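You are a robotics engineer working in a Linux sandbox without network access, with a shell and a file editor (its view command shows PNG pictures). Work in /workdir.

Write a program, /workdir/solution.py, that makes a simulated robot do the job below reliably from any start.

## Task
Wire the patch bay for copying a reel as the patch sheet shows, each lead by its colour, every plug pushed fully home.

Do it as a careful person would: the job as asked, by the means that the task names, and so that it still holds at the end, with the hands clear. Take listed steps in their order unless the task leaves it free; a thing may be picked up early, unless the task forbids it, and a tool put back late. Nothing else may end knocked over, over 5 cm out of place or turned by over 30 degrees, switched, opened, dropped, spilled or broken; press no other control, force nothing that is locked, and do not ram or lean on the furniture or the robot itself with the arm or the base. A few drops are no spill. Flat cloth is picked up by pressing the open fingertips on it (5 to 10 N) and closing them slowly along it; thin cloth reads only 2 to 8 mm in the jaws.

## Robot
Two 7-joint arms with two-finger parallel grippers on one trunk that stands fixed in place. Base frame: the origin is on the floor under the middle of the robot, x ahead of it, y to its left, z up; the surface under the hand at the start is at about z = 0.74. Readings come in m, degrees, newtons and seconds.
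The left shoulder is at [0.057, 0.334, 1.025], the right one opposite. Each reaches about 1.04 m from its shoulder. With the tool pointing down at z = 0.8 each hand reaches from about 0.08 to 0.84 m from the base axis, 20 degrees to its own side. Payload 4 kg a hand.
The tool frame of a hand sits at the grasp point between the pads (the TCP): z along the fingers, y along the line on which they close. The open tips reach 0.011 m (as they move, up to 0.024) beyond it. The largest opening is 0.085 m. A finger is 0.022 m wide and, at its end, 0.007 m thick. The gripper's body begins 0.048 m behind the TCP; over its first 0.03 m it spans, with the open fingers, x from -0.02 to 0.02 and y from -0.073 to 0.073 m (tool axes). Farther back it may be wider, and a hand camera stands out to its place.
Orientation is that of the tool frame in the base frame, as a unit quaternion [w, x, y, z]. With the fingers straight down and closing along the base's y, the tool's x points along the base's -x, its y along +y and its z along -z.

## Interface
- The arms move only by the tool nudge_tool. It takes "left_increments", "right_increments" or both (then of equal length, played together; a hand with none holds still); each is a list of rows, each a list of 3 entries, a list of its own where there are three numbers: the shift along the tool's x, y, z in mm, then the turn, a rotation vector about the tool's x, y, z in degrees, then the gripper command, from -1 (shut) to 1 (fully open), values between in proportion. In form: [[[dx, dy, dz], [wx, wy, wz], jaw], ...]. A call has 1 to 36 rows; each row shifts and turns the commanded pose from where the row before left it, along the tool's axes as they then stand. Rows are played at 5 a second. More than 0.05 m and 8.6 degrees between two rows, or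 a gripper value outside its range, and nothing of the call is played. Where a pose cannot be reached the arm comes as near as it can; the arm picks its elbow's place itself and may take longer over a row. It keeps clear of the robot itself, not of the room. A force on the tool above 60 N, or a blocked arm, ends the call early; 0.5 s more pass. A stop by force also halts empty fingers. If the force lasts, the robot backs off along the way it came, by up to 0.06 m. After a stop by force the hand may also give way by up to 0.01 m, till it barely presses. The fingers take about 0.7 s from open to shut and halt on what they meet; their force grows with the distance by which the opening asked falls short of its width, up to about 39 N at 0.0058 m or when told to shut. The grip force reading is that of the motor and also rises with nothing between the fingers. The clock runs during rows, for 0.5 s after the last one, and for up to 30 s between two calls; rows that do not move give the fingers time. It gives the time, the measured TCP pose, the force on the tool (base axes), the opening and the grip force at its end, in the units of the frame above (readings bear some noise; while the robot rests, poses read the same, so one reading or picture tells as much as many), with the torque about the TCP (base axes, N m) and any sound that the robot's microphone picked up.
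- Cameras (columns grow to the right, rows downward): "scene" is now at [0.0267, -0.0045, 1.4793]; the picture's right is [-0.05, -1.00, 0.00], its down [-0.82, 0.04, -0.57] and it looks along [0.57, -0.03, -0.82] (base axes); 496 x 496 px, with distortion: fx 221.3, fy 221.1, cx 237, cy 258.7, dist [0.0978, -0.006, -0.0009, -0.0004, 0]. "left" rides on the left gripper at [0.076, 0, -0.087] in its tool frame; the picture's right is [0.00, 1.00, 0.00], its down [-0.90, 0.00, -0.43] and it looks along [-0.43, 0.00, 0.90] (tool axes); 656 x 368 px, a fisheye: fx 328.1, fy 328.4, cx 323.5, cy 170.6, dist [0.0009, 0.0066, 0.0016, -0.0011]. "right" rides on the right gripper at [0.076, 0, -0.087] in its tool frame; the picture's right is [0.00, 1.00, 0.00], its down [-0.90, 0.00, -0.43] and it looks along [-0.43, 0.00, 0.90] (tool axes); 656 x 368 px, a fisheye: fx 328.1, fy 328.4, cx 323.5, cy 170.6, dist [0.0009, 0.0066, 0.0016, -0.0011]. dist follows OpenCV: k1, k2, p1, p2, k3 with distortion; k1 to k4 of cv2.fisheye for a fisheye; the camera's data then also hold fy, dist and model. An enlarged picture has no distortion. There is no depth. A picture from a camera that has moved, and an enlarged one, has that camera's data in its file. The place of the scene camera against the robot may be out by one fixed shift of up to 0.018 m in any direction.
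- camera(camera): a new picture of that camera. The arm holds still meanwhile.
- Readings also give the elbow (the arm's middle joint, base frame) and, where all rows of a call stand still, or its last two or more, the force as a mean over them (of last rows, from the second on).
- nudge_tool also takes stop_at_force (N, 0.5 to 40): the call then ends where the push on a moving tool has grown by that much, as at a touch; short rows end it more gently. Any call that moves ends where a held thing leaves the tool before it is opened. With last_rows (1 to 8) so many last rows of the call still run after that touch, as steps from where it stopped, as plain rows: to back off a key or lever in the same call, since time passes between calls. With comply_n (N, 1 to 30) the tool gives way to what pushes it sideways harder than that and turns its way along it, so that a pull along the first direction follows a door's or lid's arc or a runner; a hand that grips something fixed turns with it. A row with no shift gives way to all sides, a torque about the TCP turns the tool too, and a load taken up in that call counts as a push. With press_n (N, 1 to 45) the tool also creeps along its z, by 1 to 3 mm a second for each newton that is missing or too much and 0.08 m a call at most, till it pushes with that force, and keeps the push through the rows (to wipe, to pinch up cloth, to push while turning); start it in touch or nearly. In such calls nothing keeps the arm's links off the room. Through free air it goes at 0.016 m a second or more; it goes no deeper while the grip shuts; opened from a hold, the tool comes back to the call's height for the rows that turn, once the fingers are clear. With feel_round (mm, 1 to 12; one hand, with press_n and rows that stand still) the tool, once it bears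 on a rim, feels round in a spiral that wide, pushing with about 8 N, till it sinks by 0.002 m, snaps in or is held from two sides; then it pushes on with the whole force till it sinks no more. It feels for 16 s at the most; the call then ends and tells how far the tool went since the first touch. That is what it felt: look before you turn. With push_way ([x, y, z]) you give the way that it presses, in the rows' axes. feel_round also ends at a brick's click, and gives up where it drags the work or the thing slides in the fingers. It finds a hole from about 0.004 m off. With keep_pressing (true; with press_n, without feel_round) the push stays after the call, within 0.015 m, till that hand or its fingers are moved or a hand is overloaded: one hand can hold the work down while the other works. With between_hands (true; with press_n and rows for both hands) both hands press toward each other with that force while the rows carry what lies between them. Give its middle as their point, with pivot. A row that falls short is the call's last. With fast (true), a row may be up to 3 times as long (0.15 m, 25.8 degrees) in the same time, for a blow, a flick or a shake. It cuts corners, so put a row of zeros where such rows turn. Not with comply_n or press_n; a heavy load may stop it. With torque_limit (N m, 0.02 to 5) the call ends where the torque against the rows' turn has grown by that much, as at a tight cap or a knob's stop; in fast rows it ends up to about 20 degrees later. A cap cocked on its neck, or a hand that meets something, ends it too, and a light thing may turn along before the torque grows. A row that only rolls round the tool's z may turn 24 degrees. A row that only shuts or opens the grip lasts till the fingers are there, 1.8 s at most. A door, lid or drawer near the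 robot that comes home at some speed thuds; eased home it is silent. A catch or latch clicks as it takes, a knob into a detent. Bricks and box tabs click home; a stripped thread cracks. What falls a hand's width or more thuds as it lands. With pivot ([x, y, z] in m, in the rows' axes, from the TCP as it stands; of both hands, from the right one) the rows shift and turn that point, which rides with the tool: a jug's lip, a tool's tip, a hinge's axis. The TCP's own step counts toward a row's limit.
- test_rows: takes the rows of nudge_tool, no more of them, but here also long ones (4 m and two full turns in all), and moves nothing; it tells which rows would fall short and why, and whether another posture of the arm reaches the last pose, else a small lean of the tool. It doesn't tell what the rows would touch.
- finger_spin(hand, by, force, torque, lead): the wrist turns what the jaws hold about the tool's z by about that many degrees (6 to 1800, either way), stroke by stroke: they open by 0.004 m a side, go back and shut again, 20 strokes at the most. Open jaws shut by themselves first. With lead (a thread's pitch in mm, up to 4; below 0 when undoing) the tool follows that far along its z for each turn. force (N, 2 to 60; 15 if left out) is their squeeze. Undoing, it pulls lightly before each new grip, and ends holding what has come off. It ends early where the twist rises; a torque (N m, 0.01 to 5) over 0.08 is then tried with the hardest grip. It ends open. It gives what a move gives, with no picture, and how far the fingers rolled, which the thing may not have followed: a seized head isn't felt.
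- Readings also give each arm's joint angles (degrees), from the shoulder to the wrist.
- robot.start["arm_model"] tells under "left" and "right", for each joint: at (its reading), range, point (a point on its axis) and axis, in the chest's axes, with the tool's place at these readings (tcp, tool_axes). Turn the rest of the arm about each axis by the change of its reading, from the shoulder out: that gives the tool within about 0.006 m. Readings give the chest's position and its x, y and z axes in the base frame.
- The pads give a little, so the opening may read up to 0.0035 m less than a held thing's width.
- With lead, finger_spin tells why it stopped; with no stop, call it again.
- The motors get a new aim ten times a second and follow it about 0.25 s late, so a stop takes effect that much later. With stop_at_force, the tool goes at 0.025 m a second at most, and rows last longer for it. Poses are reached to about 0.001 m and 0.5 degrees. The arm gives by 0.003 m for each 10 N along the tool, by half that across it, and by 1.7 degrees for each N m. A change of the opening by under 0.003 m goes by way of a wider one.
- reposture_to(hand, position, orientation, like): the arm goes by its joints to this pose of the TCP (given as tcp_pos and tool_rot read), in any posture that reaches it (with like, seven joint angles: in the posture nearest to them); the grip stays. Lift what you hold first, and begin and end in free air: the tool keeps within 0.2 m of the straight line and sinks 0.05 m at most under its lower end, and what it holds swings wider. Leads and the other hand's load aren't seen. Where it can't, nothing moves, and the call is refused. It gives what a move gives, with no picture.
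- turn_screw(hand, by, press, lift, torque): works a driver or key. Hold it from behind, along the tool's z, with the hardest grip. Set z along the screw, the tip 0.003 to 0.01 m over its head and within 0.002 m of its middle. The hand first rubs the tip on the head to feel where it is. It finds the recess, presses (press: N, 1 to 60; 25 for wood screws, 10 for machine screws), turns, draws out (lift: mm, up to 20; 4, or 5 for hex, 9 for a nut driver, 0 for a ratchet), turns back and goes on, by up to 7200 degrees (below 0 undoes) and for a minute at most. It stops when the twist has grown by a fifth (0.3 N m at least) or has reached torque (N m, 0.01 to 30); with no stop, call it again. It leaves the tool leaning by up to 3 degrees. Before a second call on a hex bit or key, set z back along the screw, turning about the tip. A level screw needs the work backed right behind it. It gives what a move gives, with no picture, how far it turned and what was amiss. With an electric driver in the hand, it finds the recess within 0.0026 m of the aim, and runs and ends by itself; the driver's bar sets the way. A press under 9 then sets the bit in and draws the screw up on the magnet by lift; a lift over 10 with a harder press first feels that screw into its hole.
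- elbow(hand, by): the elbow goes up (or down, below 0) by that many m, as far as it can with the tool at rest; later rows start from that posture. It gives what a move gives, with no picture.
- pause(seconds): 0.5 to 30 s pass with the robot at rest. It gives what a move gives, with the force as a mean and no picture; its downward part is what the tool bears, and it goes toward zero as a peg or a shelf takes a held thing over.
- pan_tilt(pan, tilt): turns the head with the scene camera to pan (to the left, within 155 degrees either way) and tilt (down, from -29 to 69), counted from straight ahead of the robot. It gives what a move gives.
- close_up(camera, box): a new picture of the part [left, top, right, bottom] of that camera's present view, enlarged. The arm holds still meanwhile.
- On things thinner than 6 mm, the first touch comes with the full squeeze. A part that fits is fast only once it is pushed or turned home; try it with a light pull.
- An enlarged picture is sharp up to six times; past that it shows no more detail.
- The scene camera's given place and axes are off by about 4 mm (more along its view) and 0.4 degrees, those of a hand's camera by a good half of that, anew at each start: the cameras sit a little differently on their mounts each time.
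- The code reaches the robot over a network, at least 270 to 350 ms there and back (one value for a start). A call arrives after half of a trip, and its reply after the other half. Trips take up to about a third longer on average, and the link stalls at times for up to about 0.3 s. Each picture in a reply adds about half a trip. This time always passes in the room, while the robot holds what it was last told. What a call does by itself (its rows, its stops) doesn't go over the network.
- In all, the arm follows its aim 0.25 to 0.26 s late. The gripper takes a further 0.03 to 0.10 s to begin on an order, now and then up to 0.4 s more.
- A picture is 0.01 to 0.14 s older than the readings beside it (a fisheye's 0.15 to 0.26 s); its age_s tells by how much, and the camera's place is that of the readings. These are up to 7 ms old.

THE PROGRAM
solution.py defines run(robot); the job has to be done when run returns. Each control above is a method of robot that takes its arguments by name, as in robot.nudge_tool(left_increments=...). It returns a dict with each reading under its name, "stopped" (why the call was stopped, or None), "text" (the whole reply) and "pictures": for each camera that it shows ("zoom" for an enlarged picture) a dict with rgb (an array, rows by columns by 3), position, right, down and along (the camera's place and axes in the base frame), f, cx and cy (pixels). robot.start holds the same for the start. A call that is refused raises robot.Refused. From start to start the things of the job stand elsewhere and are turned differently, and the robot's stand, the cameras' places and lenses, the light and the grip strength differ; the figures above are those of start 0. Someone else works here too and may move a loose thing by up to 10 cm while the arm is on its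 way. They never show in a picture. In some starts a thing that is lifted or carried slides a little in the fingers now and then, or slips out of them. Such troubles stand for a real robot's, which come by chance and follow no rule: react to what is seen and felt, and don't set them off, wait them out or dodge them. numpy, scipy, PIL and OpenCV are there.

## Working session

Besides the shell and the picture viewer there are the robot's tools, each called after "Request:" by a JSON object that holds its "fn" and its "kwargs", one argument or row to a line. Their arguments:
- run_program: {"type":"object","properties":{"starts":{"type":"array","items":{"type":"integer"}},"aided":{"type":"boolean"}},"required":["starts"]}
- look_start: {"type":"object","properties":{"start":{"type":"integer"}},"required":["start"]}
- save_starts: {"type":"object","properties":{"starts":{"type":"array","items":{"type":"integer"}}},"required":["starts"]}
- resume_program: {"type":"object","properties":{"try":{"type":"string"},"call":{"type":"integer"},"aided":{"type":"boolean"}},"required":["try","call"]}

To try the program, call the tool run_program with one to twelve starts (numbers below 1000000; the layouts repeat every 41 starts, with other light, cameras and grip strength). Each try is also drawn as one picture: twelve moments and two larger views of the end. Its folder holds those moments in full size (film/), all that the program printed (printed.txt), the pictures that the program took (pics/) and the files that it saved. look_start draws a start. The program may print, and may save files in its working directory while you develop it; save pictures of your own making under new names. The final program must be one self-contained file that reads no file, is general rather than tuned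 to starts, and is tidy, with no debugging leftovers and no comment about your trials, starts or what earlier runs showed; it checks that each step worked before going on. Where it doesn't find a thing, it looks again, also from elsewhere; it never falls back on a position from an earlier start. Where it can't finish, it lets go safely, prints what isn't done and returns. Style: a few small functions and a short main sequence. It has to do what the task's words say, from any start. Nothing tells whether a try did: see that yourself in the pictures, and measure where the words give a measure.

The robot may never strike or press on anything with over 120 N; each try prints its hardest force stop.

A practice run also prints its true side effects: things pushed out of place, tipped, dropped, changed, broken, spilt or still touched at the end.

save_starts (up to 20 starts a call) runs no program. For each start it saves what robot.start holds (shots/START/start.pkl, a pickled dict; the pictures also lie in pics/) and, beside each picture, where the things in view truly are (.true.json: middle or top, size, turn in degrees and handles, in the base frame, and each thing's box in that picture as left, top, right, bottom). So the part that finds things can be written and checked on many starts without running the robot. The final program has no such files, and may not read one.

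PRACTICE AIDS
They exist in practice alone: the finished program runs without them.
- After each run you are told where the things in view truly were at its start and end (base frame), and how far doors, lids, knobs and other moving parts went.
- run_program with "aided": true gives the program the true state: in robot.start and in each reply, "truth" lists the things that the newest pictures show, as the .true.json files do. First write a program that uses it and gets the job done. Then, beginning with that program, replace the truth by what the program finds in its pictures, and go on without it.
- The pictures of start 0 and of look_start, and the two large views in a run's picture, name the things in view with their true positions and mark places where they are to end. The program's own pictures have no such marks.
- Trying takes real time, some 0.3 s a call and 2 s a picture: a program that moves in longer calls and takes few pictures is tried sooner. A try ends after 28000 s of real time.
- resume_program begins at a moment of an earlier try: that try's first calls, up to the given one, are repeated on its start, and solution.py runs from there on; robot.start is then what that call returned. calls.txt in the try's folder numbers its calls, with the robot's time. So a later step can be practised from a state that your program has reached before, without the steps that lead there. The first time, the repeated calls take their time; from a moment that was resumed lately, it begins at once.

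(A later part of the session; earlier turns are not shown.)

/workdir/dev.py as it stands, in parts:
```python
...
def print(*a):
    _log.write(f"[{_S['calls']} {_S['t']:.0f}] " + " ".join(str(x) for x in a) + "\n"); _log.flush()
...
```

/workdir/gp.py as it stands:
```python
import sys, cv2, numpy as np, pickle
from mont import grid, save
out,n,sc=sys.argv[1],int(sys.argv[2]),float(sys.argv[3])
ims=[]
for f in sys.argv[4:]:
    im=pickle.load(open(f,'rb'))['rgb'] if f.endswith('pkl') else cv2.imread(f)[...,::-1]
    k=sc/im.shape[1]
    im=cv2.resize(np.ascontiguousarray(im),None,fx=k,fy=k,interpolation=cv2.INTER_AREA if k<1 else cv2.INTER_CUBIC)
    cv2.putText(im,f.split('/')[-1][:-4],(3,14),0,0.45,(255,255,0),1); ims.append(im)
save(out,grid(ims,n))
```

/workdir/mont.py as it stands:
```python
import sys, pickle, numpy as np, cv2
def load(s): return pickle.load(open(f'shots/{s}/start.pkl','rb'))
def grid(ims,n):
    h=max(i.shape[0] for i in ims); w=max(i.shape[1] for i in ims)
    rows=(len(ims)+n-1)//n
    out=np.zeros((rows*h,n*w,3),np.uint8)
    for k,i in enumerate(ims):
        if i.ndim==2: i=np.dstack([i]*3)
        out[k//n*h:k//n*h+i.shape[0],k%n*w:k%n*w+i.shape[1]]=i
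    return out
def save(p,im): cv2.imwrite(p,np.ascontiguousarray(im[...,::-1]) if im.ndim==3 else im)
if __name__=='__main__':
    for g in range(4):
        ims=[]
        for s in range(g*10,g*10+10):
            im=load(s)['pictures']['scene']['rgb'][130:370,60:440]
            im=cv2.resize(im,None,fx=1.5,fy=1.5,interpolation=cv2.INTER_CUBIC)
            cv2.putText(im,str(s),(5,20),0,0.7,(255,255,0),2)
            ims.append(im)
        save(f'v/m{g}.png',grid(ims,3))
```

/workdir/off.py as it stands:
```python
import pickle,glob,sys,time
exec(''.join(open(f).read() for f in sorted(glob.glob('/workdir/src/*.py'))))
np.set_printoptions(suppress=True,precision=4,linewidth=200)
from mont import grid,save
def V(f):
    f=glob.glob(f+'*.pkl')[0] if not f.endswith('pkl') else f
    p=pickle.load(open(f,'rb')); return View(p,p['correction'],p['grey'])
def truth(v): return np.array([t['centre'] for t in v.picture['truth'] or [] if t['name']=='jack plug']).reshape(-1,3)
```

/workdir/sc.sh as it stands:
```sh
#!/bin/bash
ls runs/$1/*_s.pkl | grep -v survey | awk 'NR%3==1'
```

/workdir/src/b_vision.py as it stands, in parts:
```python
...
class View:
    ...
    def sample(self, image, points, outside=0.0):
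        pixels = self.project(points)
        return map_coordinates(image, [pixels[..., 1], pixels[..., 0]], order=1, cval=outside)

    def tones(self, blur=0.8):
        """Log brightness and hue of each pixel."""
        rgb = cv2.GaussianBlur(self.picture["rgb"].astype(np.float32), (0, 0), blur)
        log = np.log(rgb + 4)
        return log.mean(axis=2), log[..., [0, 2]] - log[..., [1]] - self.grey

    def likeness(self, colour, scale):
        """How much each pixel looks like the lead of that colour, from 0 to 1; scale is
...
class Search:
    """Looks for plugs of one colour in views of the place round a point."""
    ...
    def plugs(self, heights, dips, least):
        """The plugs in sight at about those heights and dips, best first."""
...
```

View /workdir/v/a.png

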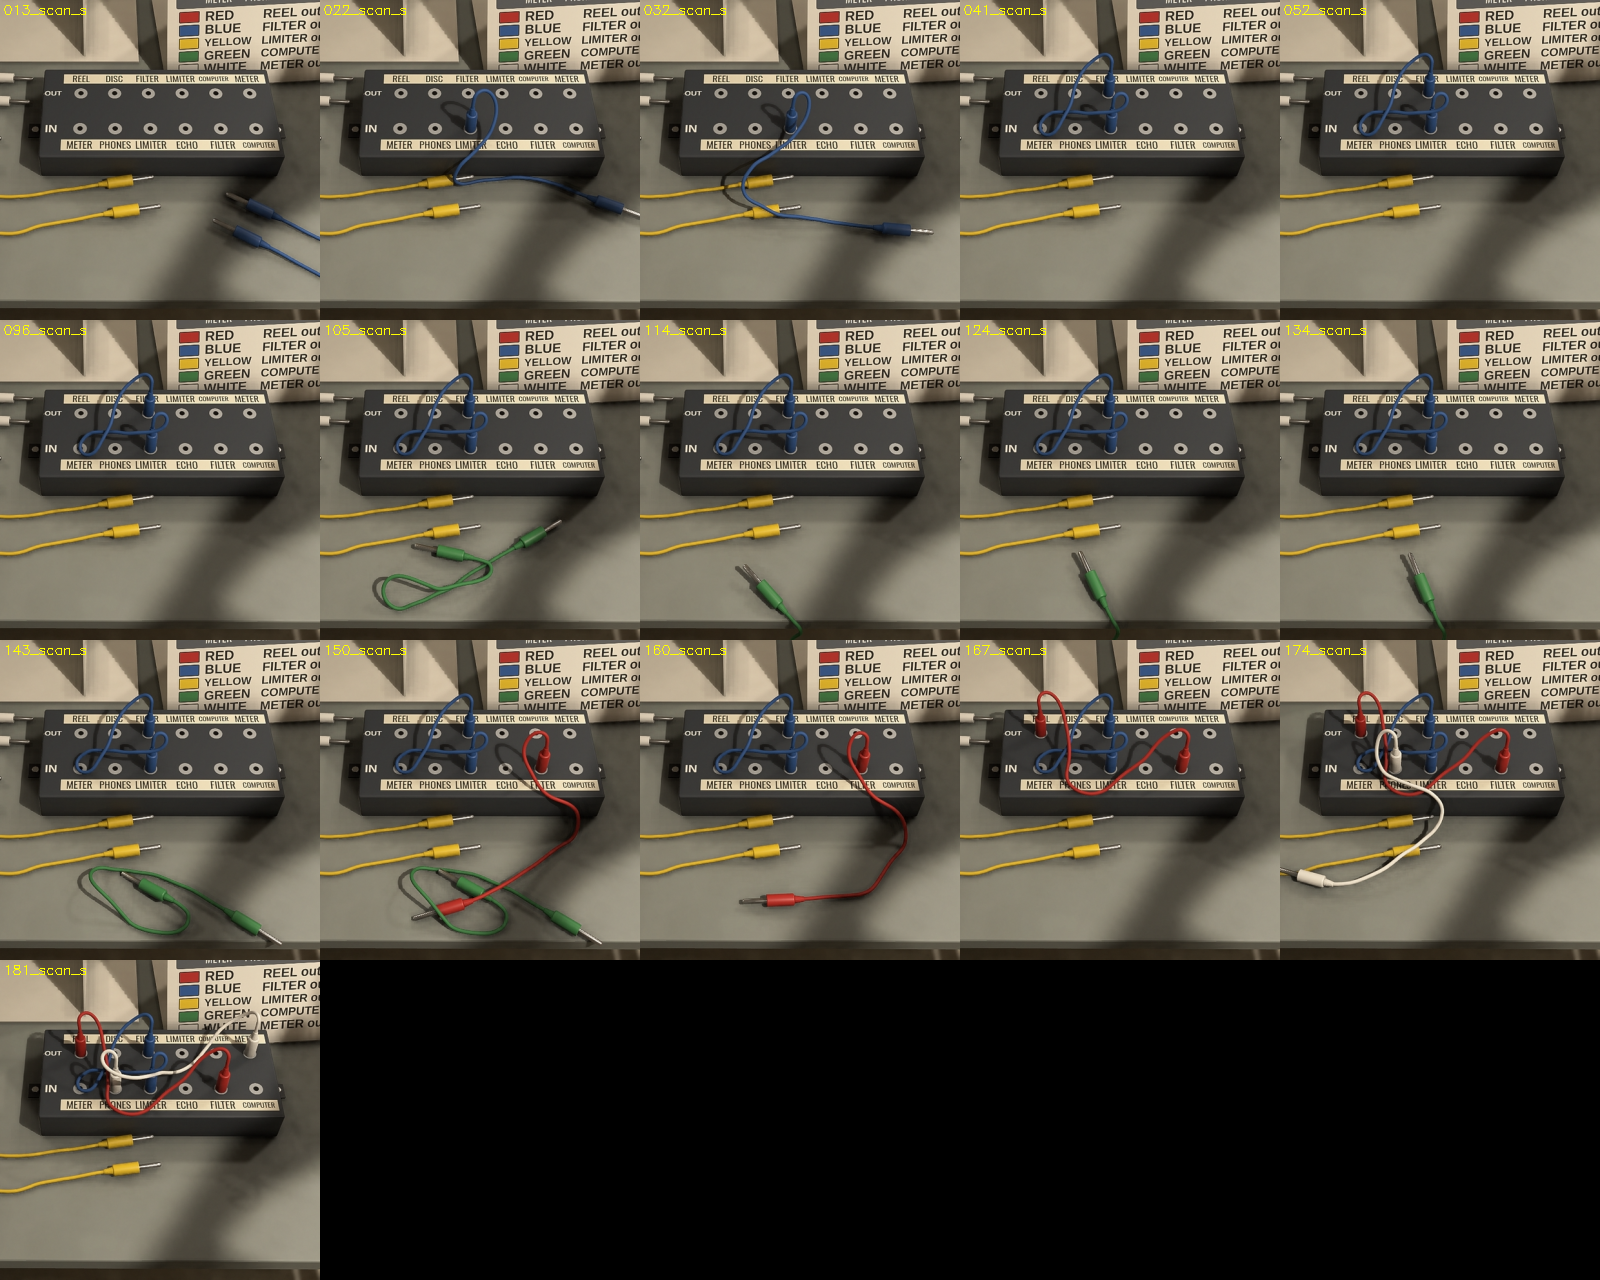

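```bash
cd /workdir; awk '/^\[709 /{c=1} c' runs/020_start5/log.txt | grep -E "peck|push|home|grip |pic" | head -26 | cut -c1-130; ls runs/020_start5/*insert*; python gp.py v/a.png 4 400 runs/020_start5/{014,116}_scan_s.pkl runs/020_start5/*insert*.pkl  $(./sc.sh 020_start5 | awk 'NR==4||NR==8||NR==10||NR==11')
```

```text
[709 789]   pic 076_regrip_l
[716 812] peck (0.0, 0.007, 0.0) 12.2 [0.1, 0.3, 2.6]
[717 812]   pic 077_insert_l
[723 820] peck (0.0, 0.0, 0.0) -0.3 [0.3, -0.3, -0.1]
[729 828] peck (0.0018, 0.0, 0.0) -0.4 [0.0, -0.5, 0.8]
[735 836] peck (-0.0018, 0.0, 0.0) -0.6 [-0.4, 0.6, 0.7]
[741 843] peck (0.0036, 0.0, 0.0) -1.5 [0.3, 0.6, 1.2]
[747 852] peck (-0.0036, 0.0, 0.0) -2.4 [-1.1, 0.7, 0.4]
[753 860] peck (0.0054, 0.0, 0.0) -3.2 [-0.7, -0.1, 0.2]
[759 867] peck (-0.0054, 0.0, 0.0) -4.5 [1.0, 1.4, 6.9]
[765 875] peck (0.0072, 0.0, 0.0) -5.5 [1.6, 0.3, 7.3]
[771 882] peck (-0.0072, 0.0, 0.0) -6.2 [0.9, -0.2, 5.7]
[777 889] peck (0.0, 0.0016, 0.0) -7.6 [0.9, 0.3, 3.4]
[779 893]   push 64.6 [0.5, -1.0, 2.9] 
[780 894]   push 63.0 [2.6, -0.2, 7.9] 
[781 895]   push 61.5 [3.3, -1.4, 8.9] 
[782 896]   push 58.9 [5.1, 0.0, 10.4] 
[783 897]   push 57.1 [5.3, -1.6, 10.7] 
[784 898]   push 53.6 [6.4, -0.5, 11.5] 
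[785 899]   push 47.3 [5.6, -0.6, 10.9] 
[786 900]   push 33.2 [1.3, 0.1, 2.7] 
[787 901]   push 31.3 [0.4, 1.8, 5.4] 
[788 902]   push 29.7 [0.0, 1.8, 7.3] 
[788 902] home 29.7 [0.0, 1.8, 7.3] 
[790 905]   grip left 0.022 0.0226 0.4 ([ 0.6708 -0.1137  0.8192] h-180 d121) [-0.1, -0.8, 0.3] [ 28  66 -42  60  75  59  98]
[795 911]   grip left 0.0 0.0002 32.2 ([ 0.6715 -0.1141  0.8305] h-180 d121) [0.4, 0.0, 5.3] [ 28  65 -42  59  74  60  98]
runs/020_start5/019_insert_r.pkl
runs/020_start5/030_insert_r.pkl
runs/020_start5/067_insert_l.pkl
runs/020_start5/077_insert_l.pkl
runs/020_start5/086_insert_l.pkl
runs/020_start5/100_insert_r.pkl
runs/020_start5/109_insert_r.pkl
```

View /workdir/v/a.png

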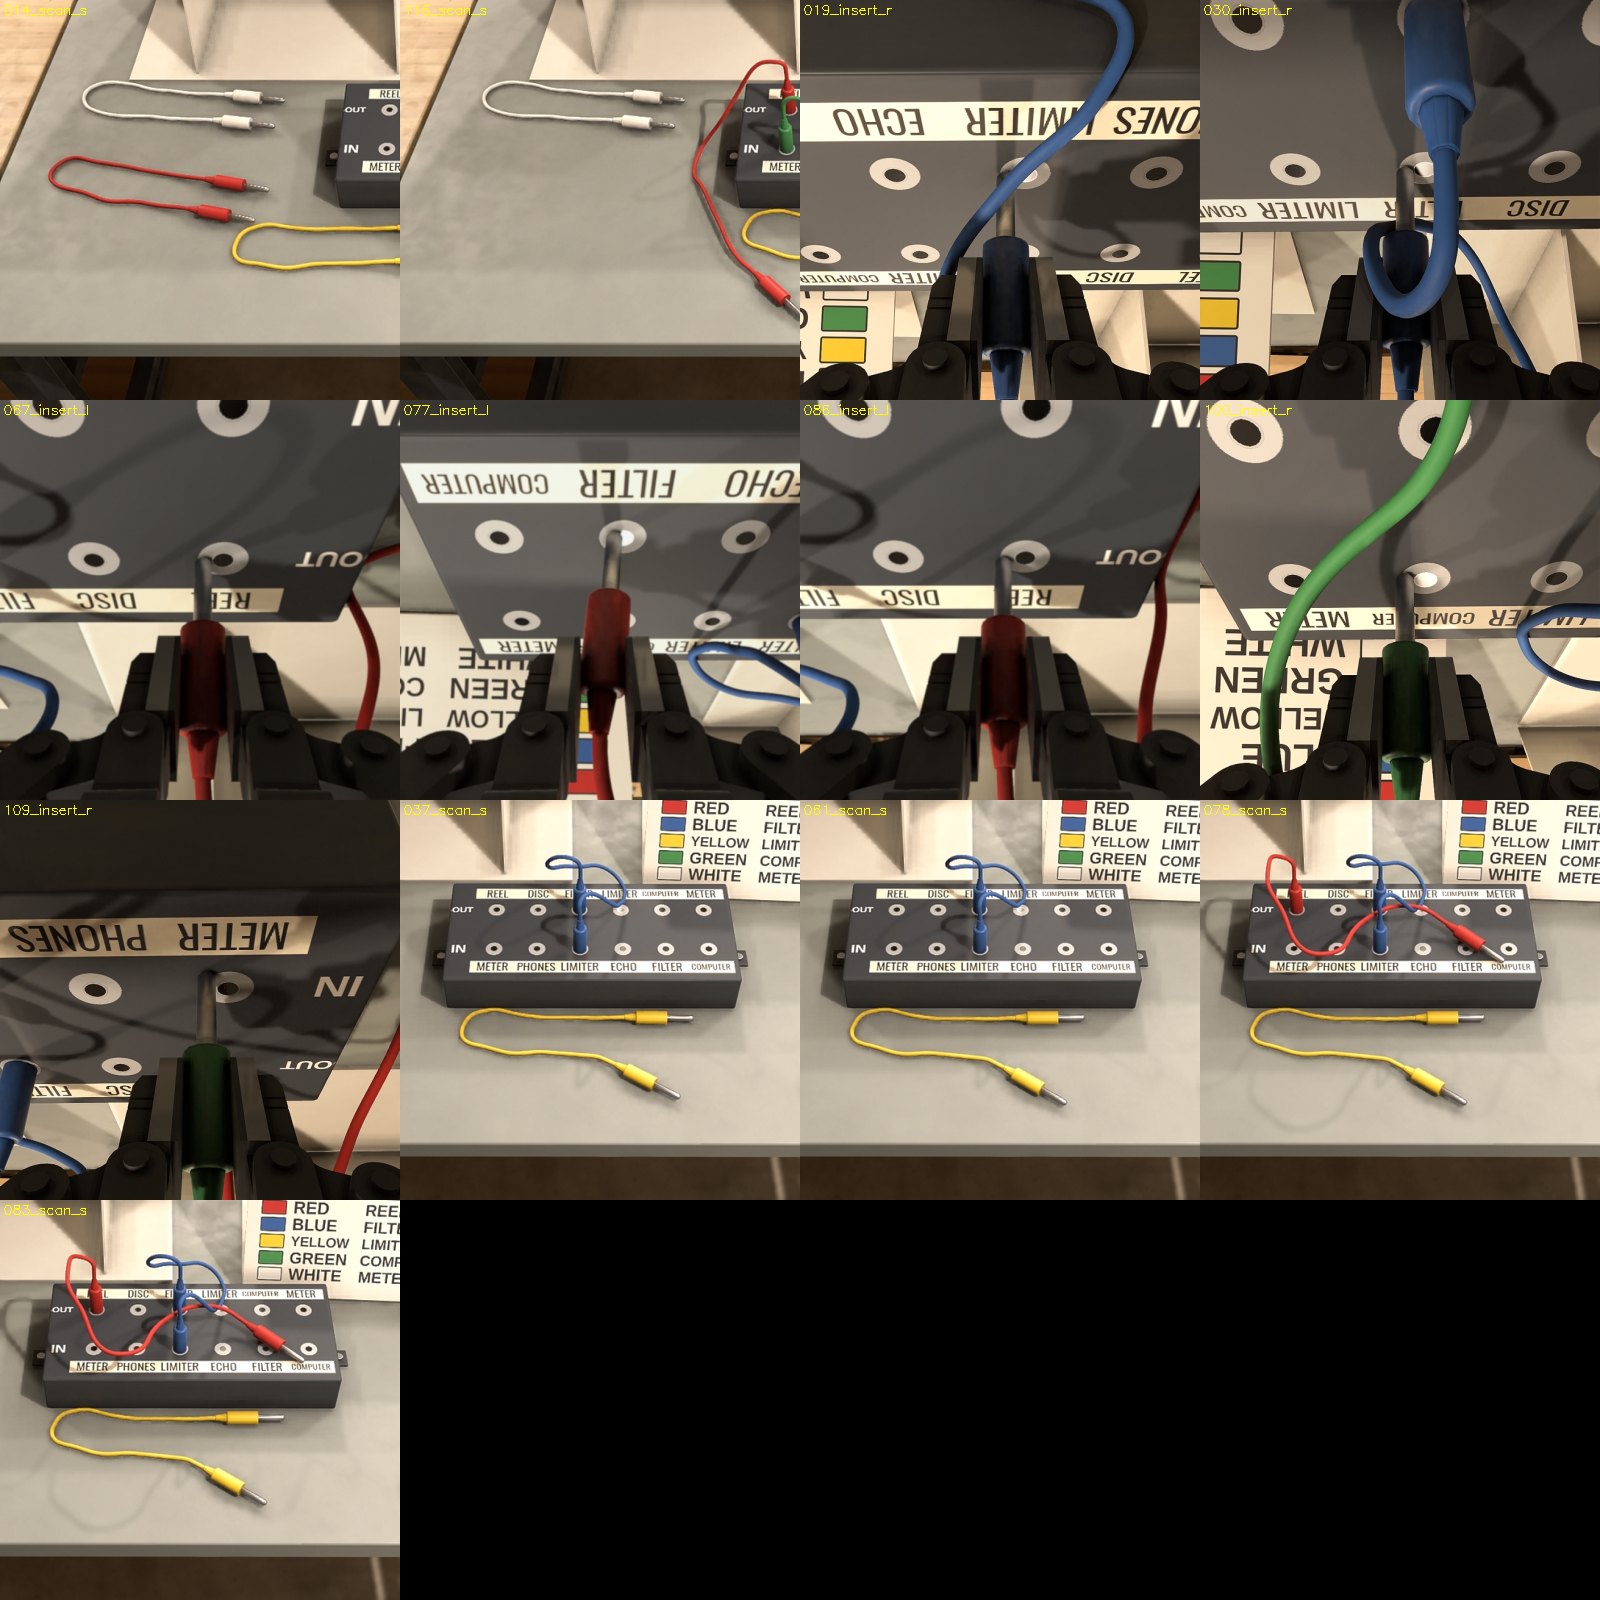

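```bash
cd /workdir; python gp.py v/a.png 8 200 runs/020_start5/*regrip*.pkl runs/020_start22/*regrip*.pkl; cat > t4.py <<'E'
from off import *
v=V('runs/020_start5/116_scan_s.pkl'); p=v.picture['point']
s=Search([v],'white',p); print(s.scales, s.likeness[0].shape, [ (x.centre,round(x.heading),round(x.score,2)) for x in s.plugs([0.7475],[0],0.2)])
b,h=v.tones()
for q in ([0.755,0.262,0.7475],[0.798,0.256,0.7475],[0.775,0.26,0.74],[0.72,0.26,0.74]): print(q, v.sample(b,np.array([q])), v.sample(s.likeness[0],np.array([q])), v.sample(h[...,0],np.array([q])), v.sample(h[...,1],np.array([q])))
a=cv2.imread('v/a.png'); L=cv2.cvtColor((s.likeness[0]*255).astype(np.uint8),cv2.COLOR_GRAY2BGR)
L=cv2.resize(L,(400,400)); row=np.zeros((400,a.shape[1],3),np.uint8); row[:,:400]=L
cv2.imwrite('v/a.png',np.vstack([a,row]))
E
python t4.py
```

```text
[np.float64(1069.0167001644427)] (496, 496) [(array([0.7594, 0.26  , 0.7475]), -96, 0.71), (array([0.8027, 0.2568, 0.7475]), -97, 0.66), (array([0.6808, 0.166 , 0.7475]), 174, 0.59), (array([0.6871, 0.0835, 0.7475]), -94, 0.58), (array([0.8431, 0.1094, 0.7475]), -71, 0.4), (array([0.8103, 0.099 , 0.7475]), -176, 0.38)]
[0.755, 0.262, 0.7475] [5.3261] [0.9396] [0.0306] [0.0044]
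[0.798, 0.256, 0.7475] [5.2356] [0.8122] [0.0329] [0.0084]
[0.775, 0.26, 0.74] [5.1352] [0.5646] [-0.0188] [0.0114]
[0.72, 0.26, 0.74] [5.0938] [0.] [-0.0032] [-0.0001]
```

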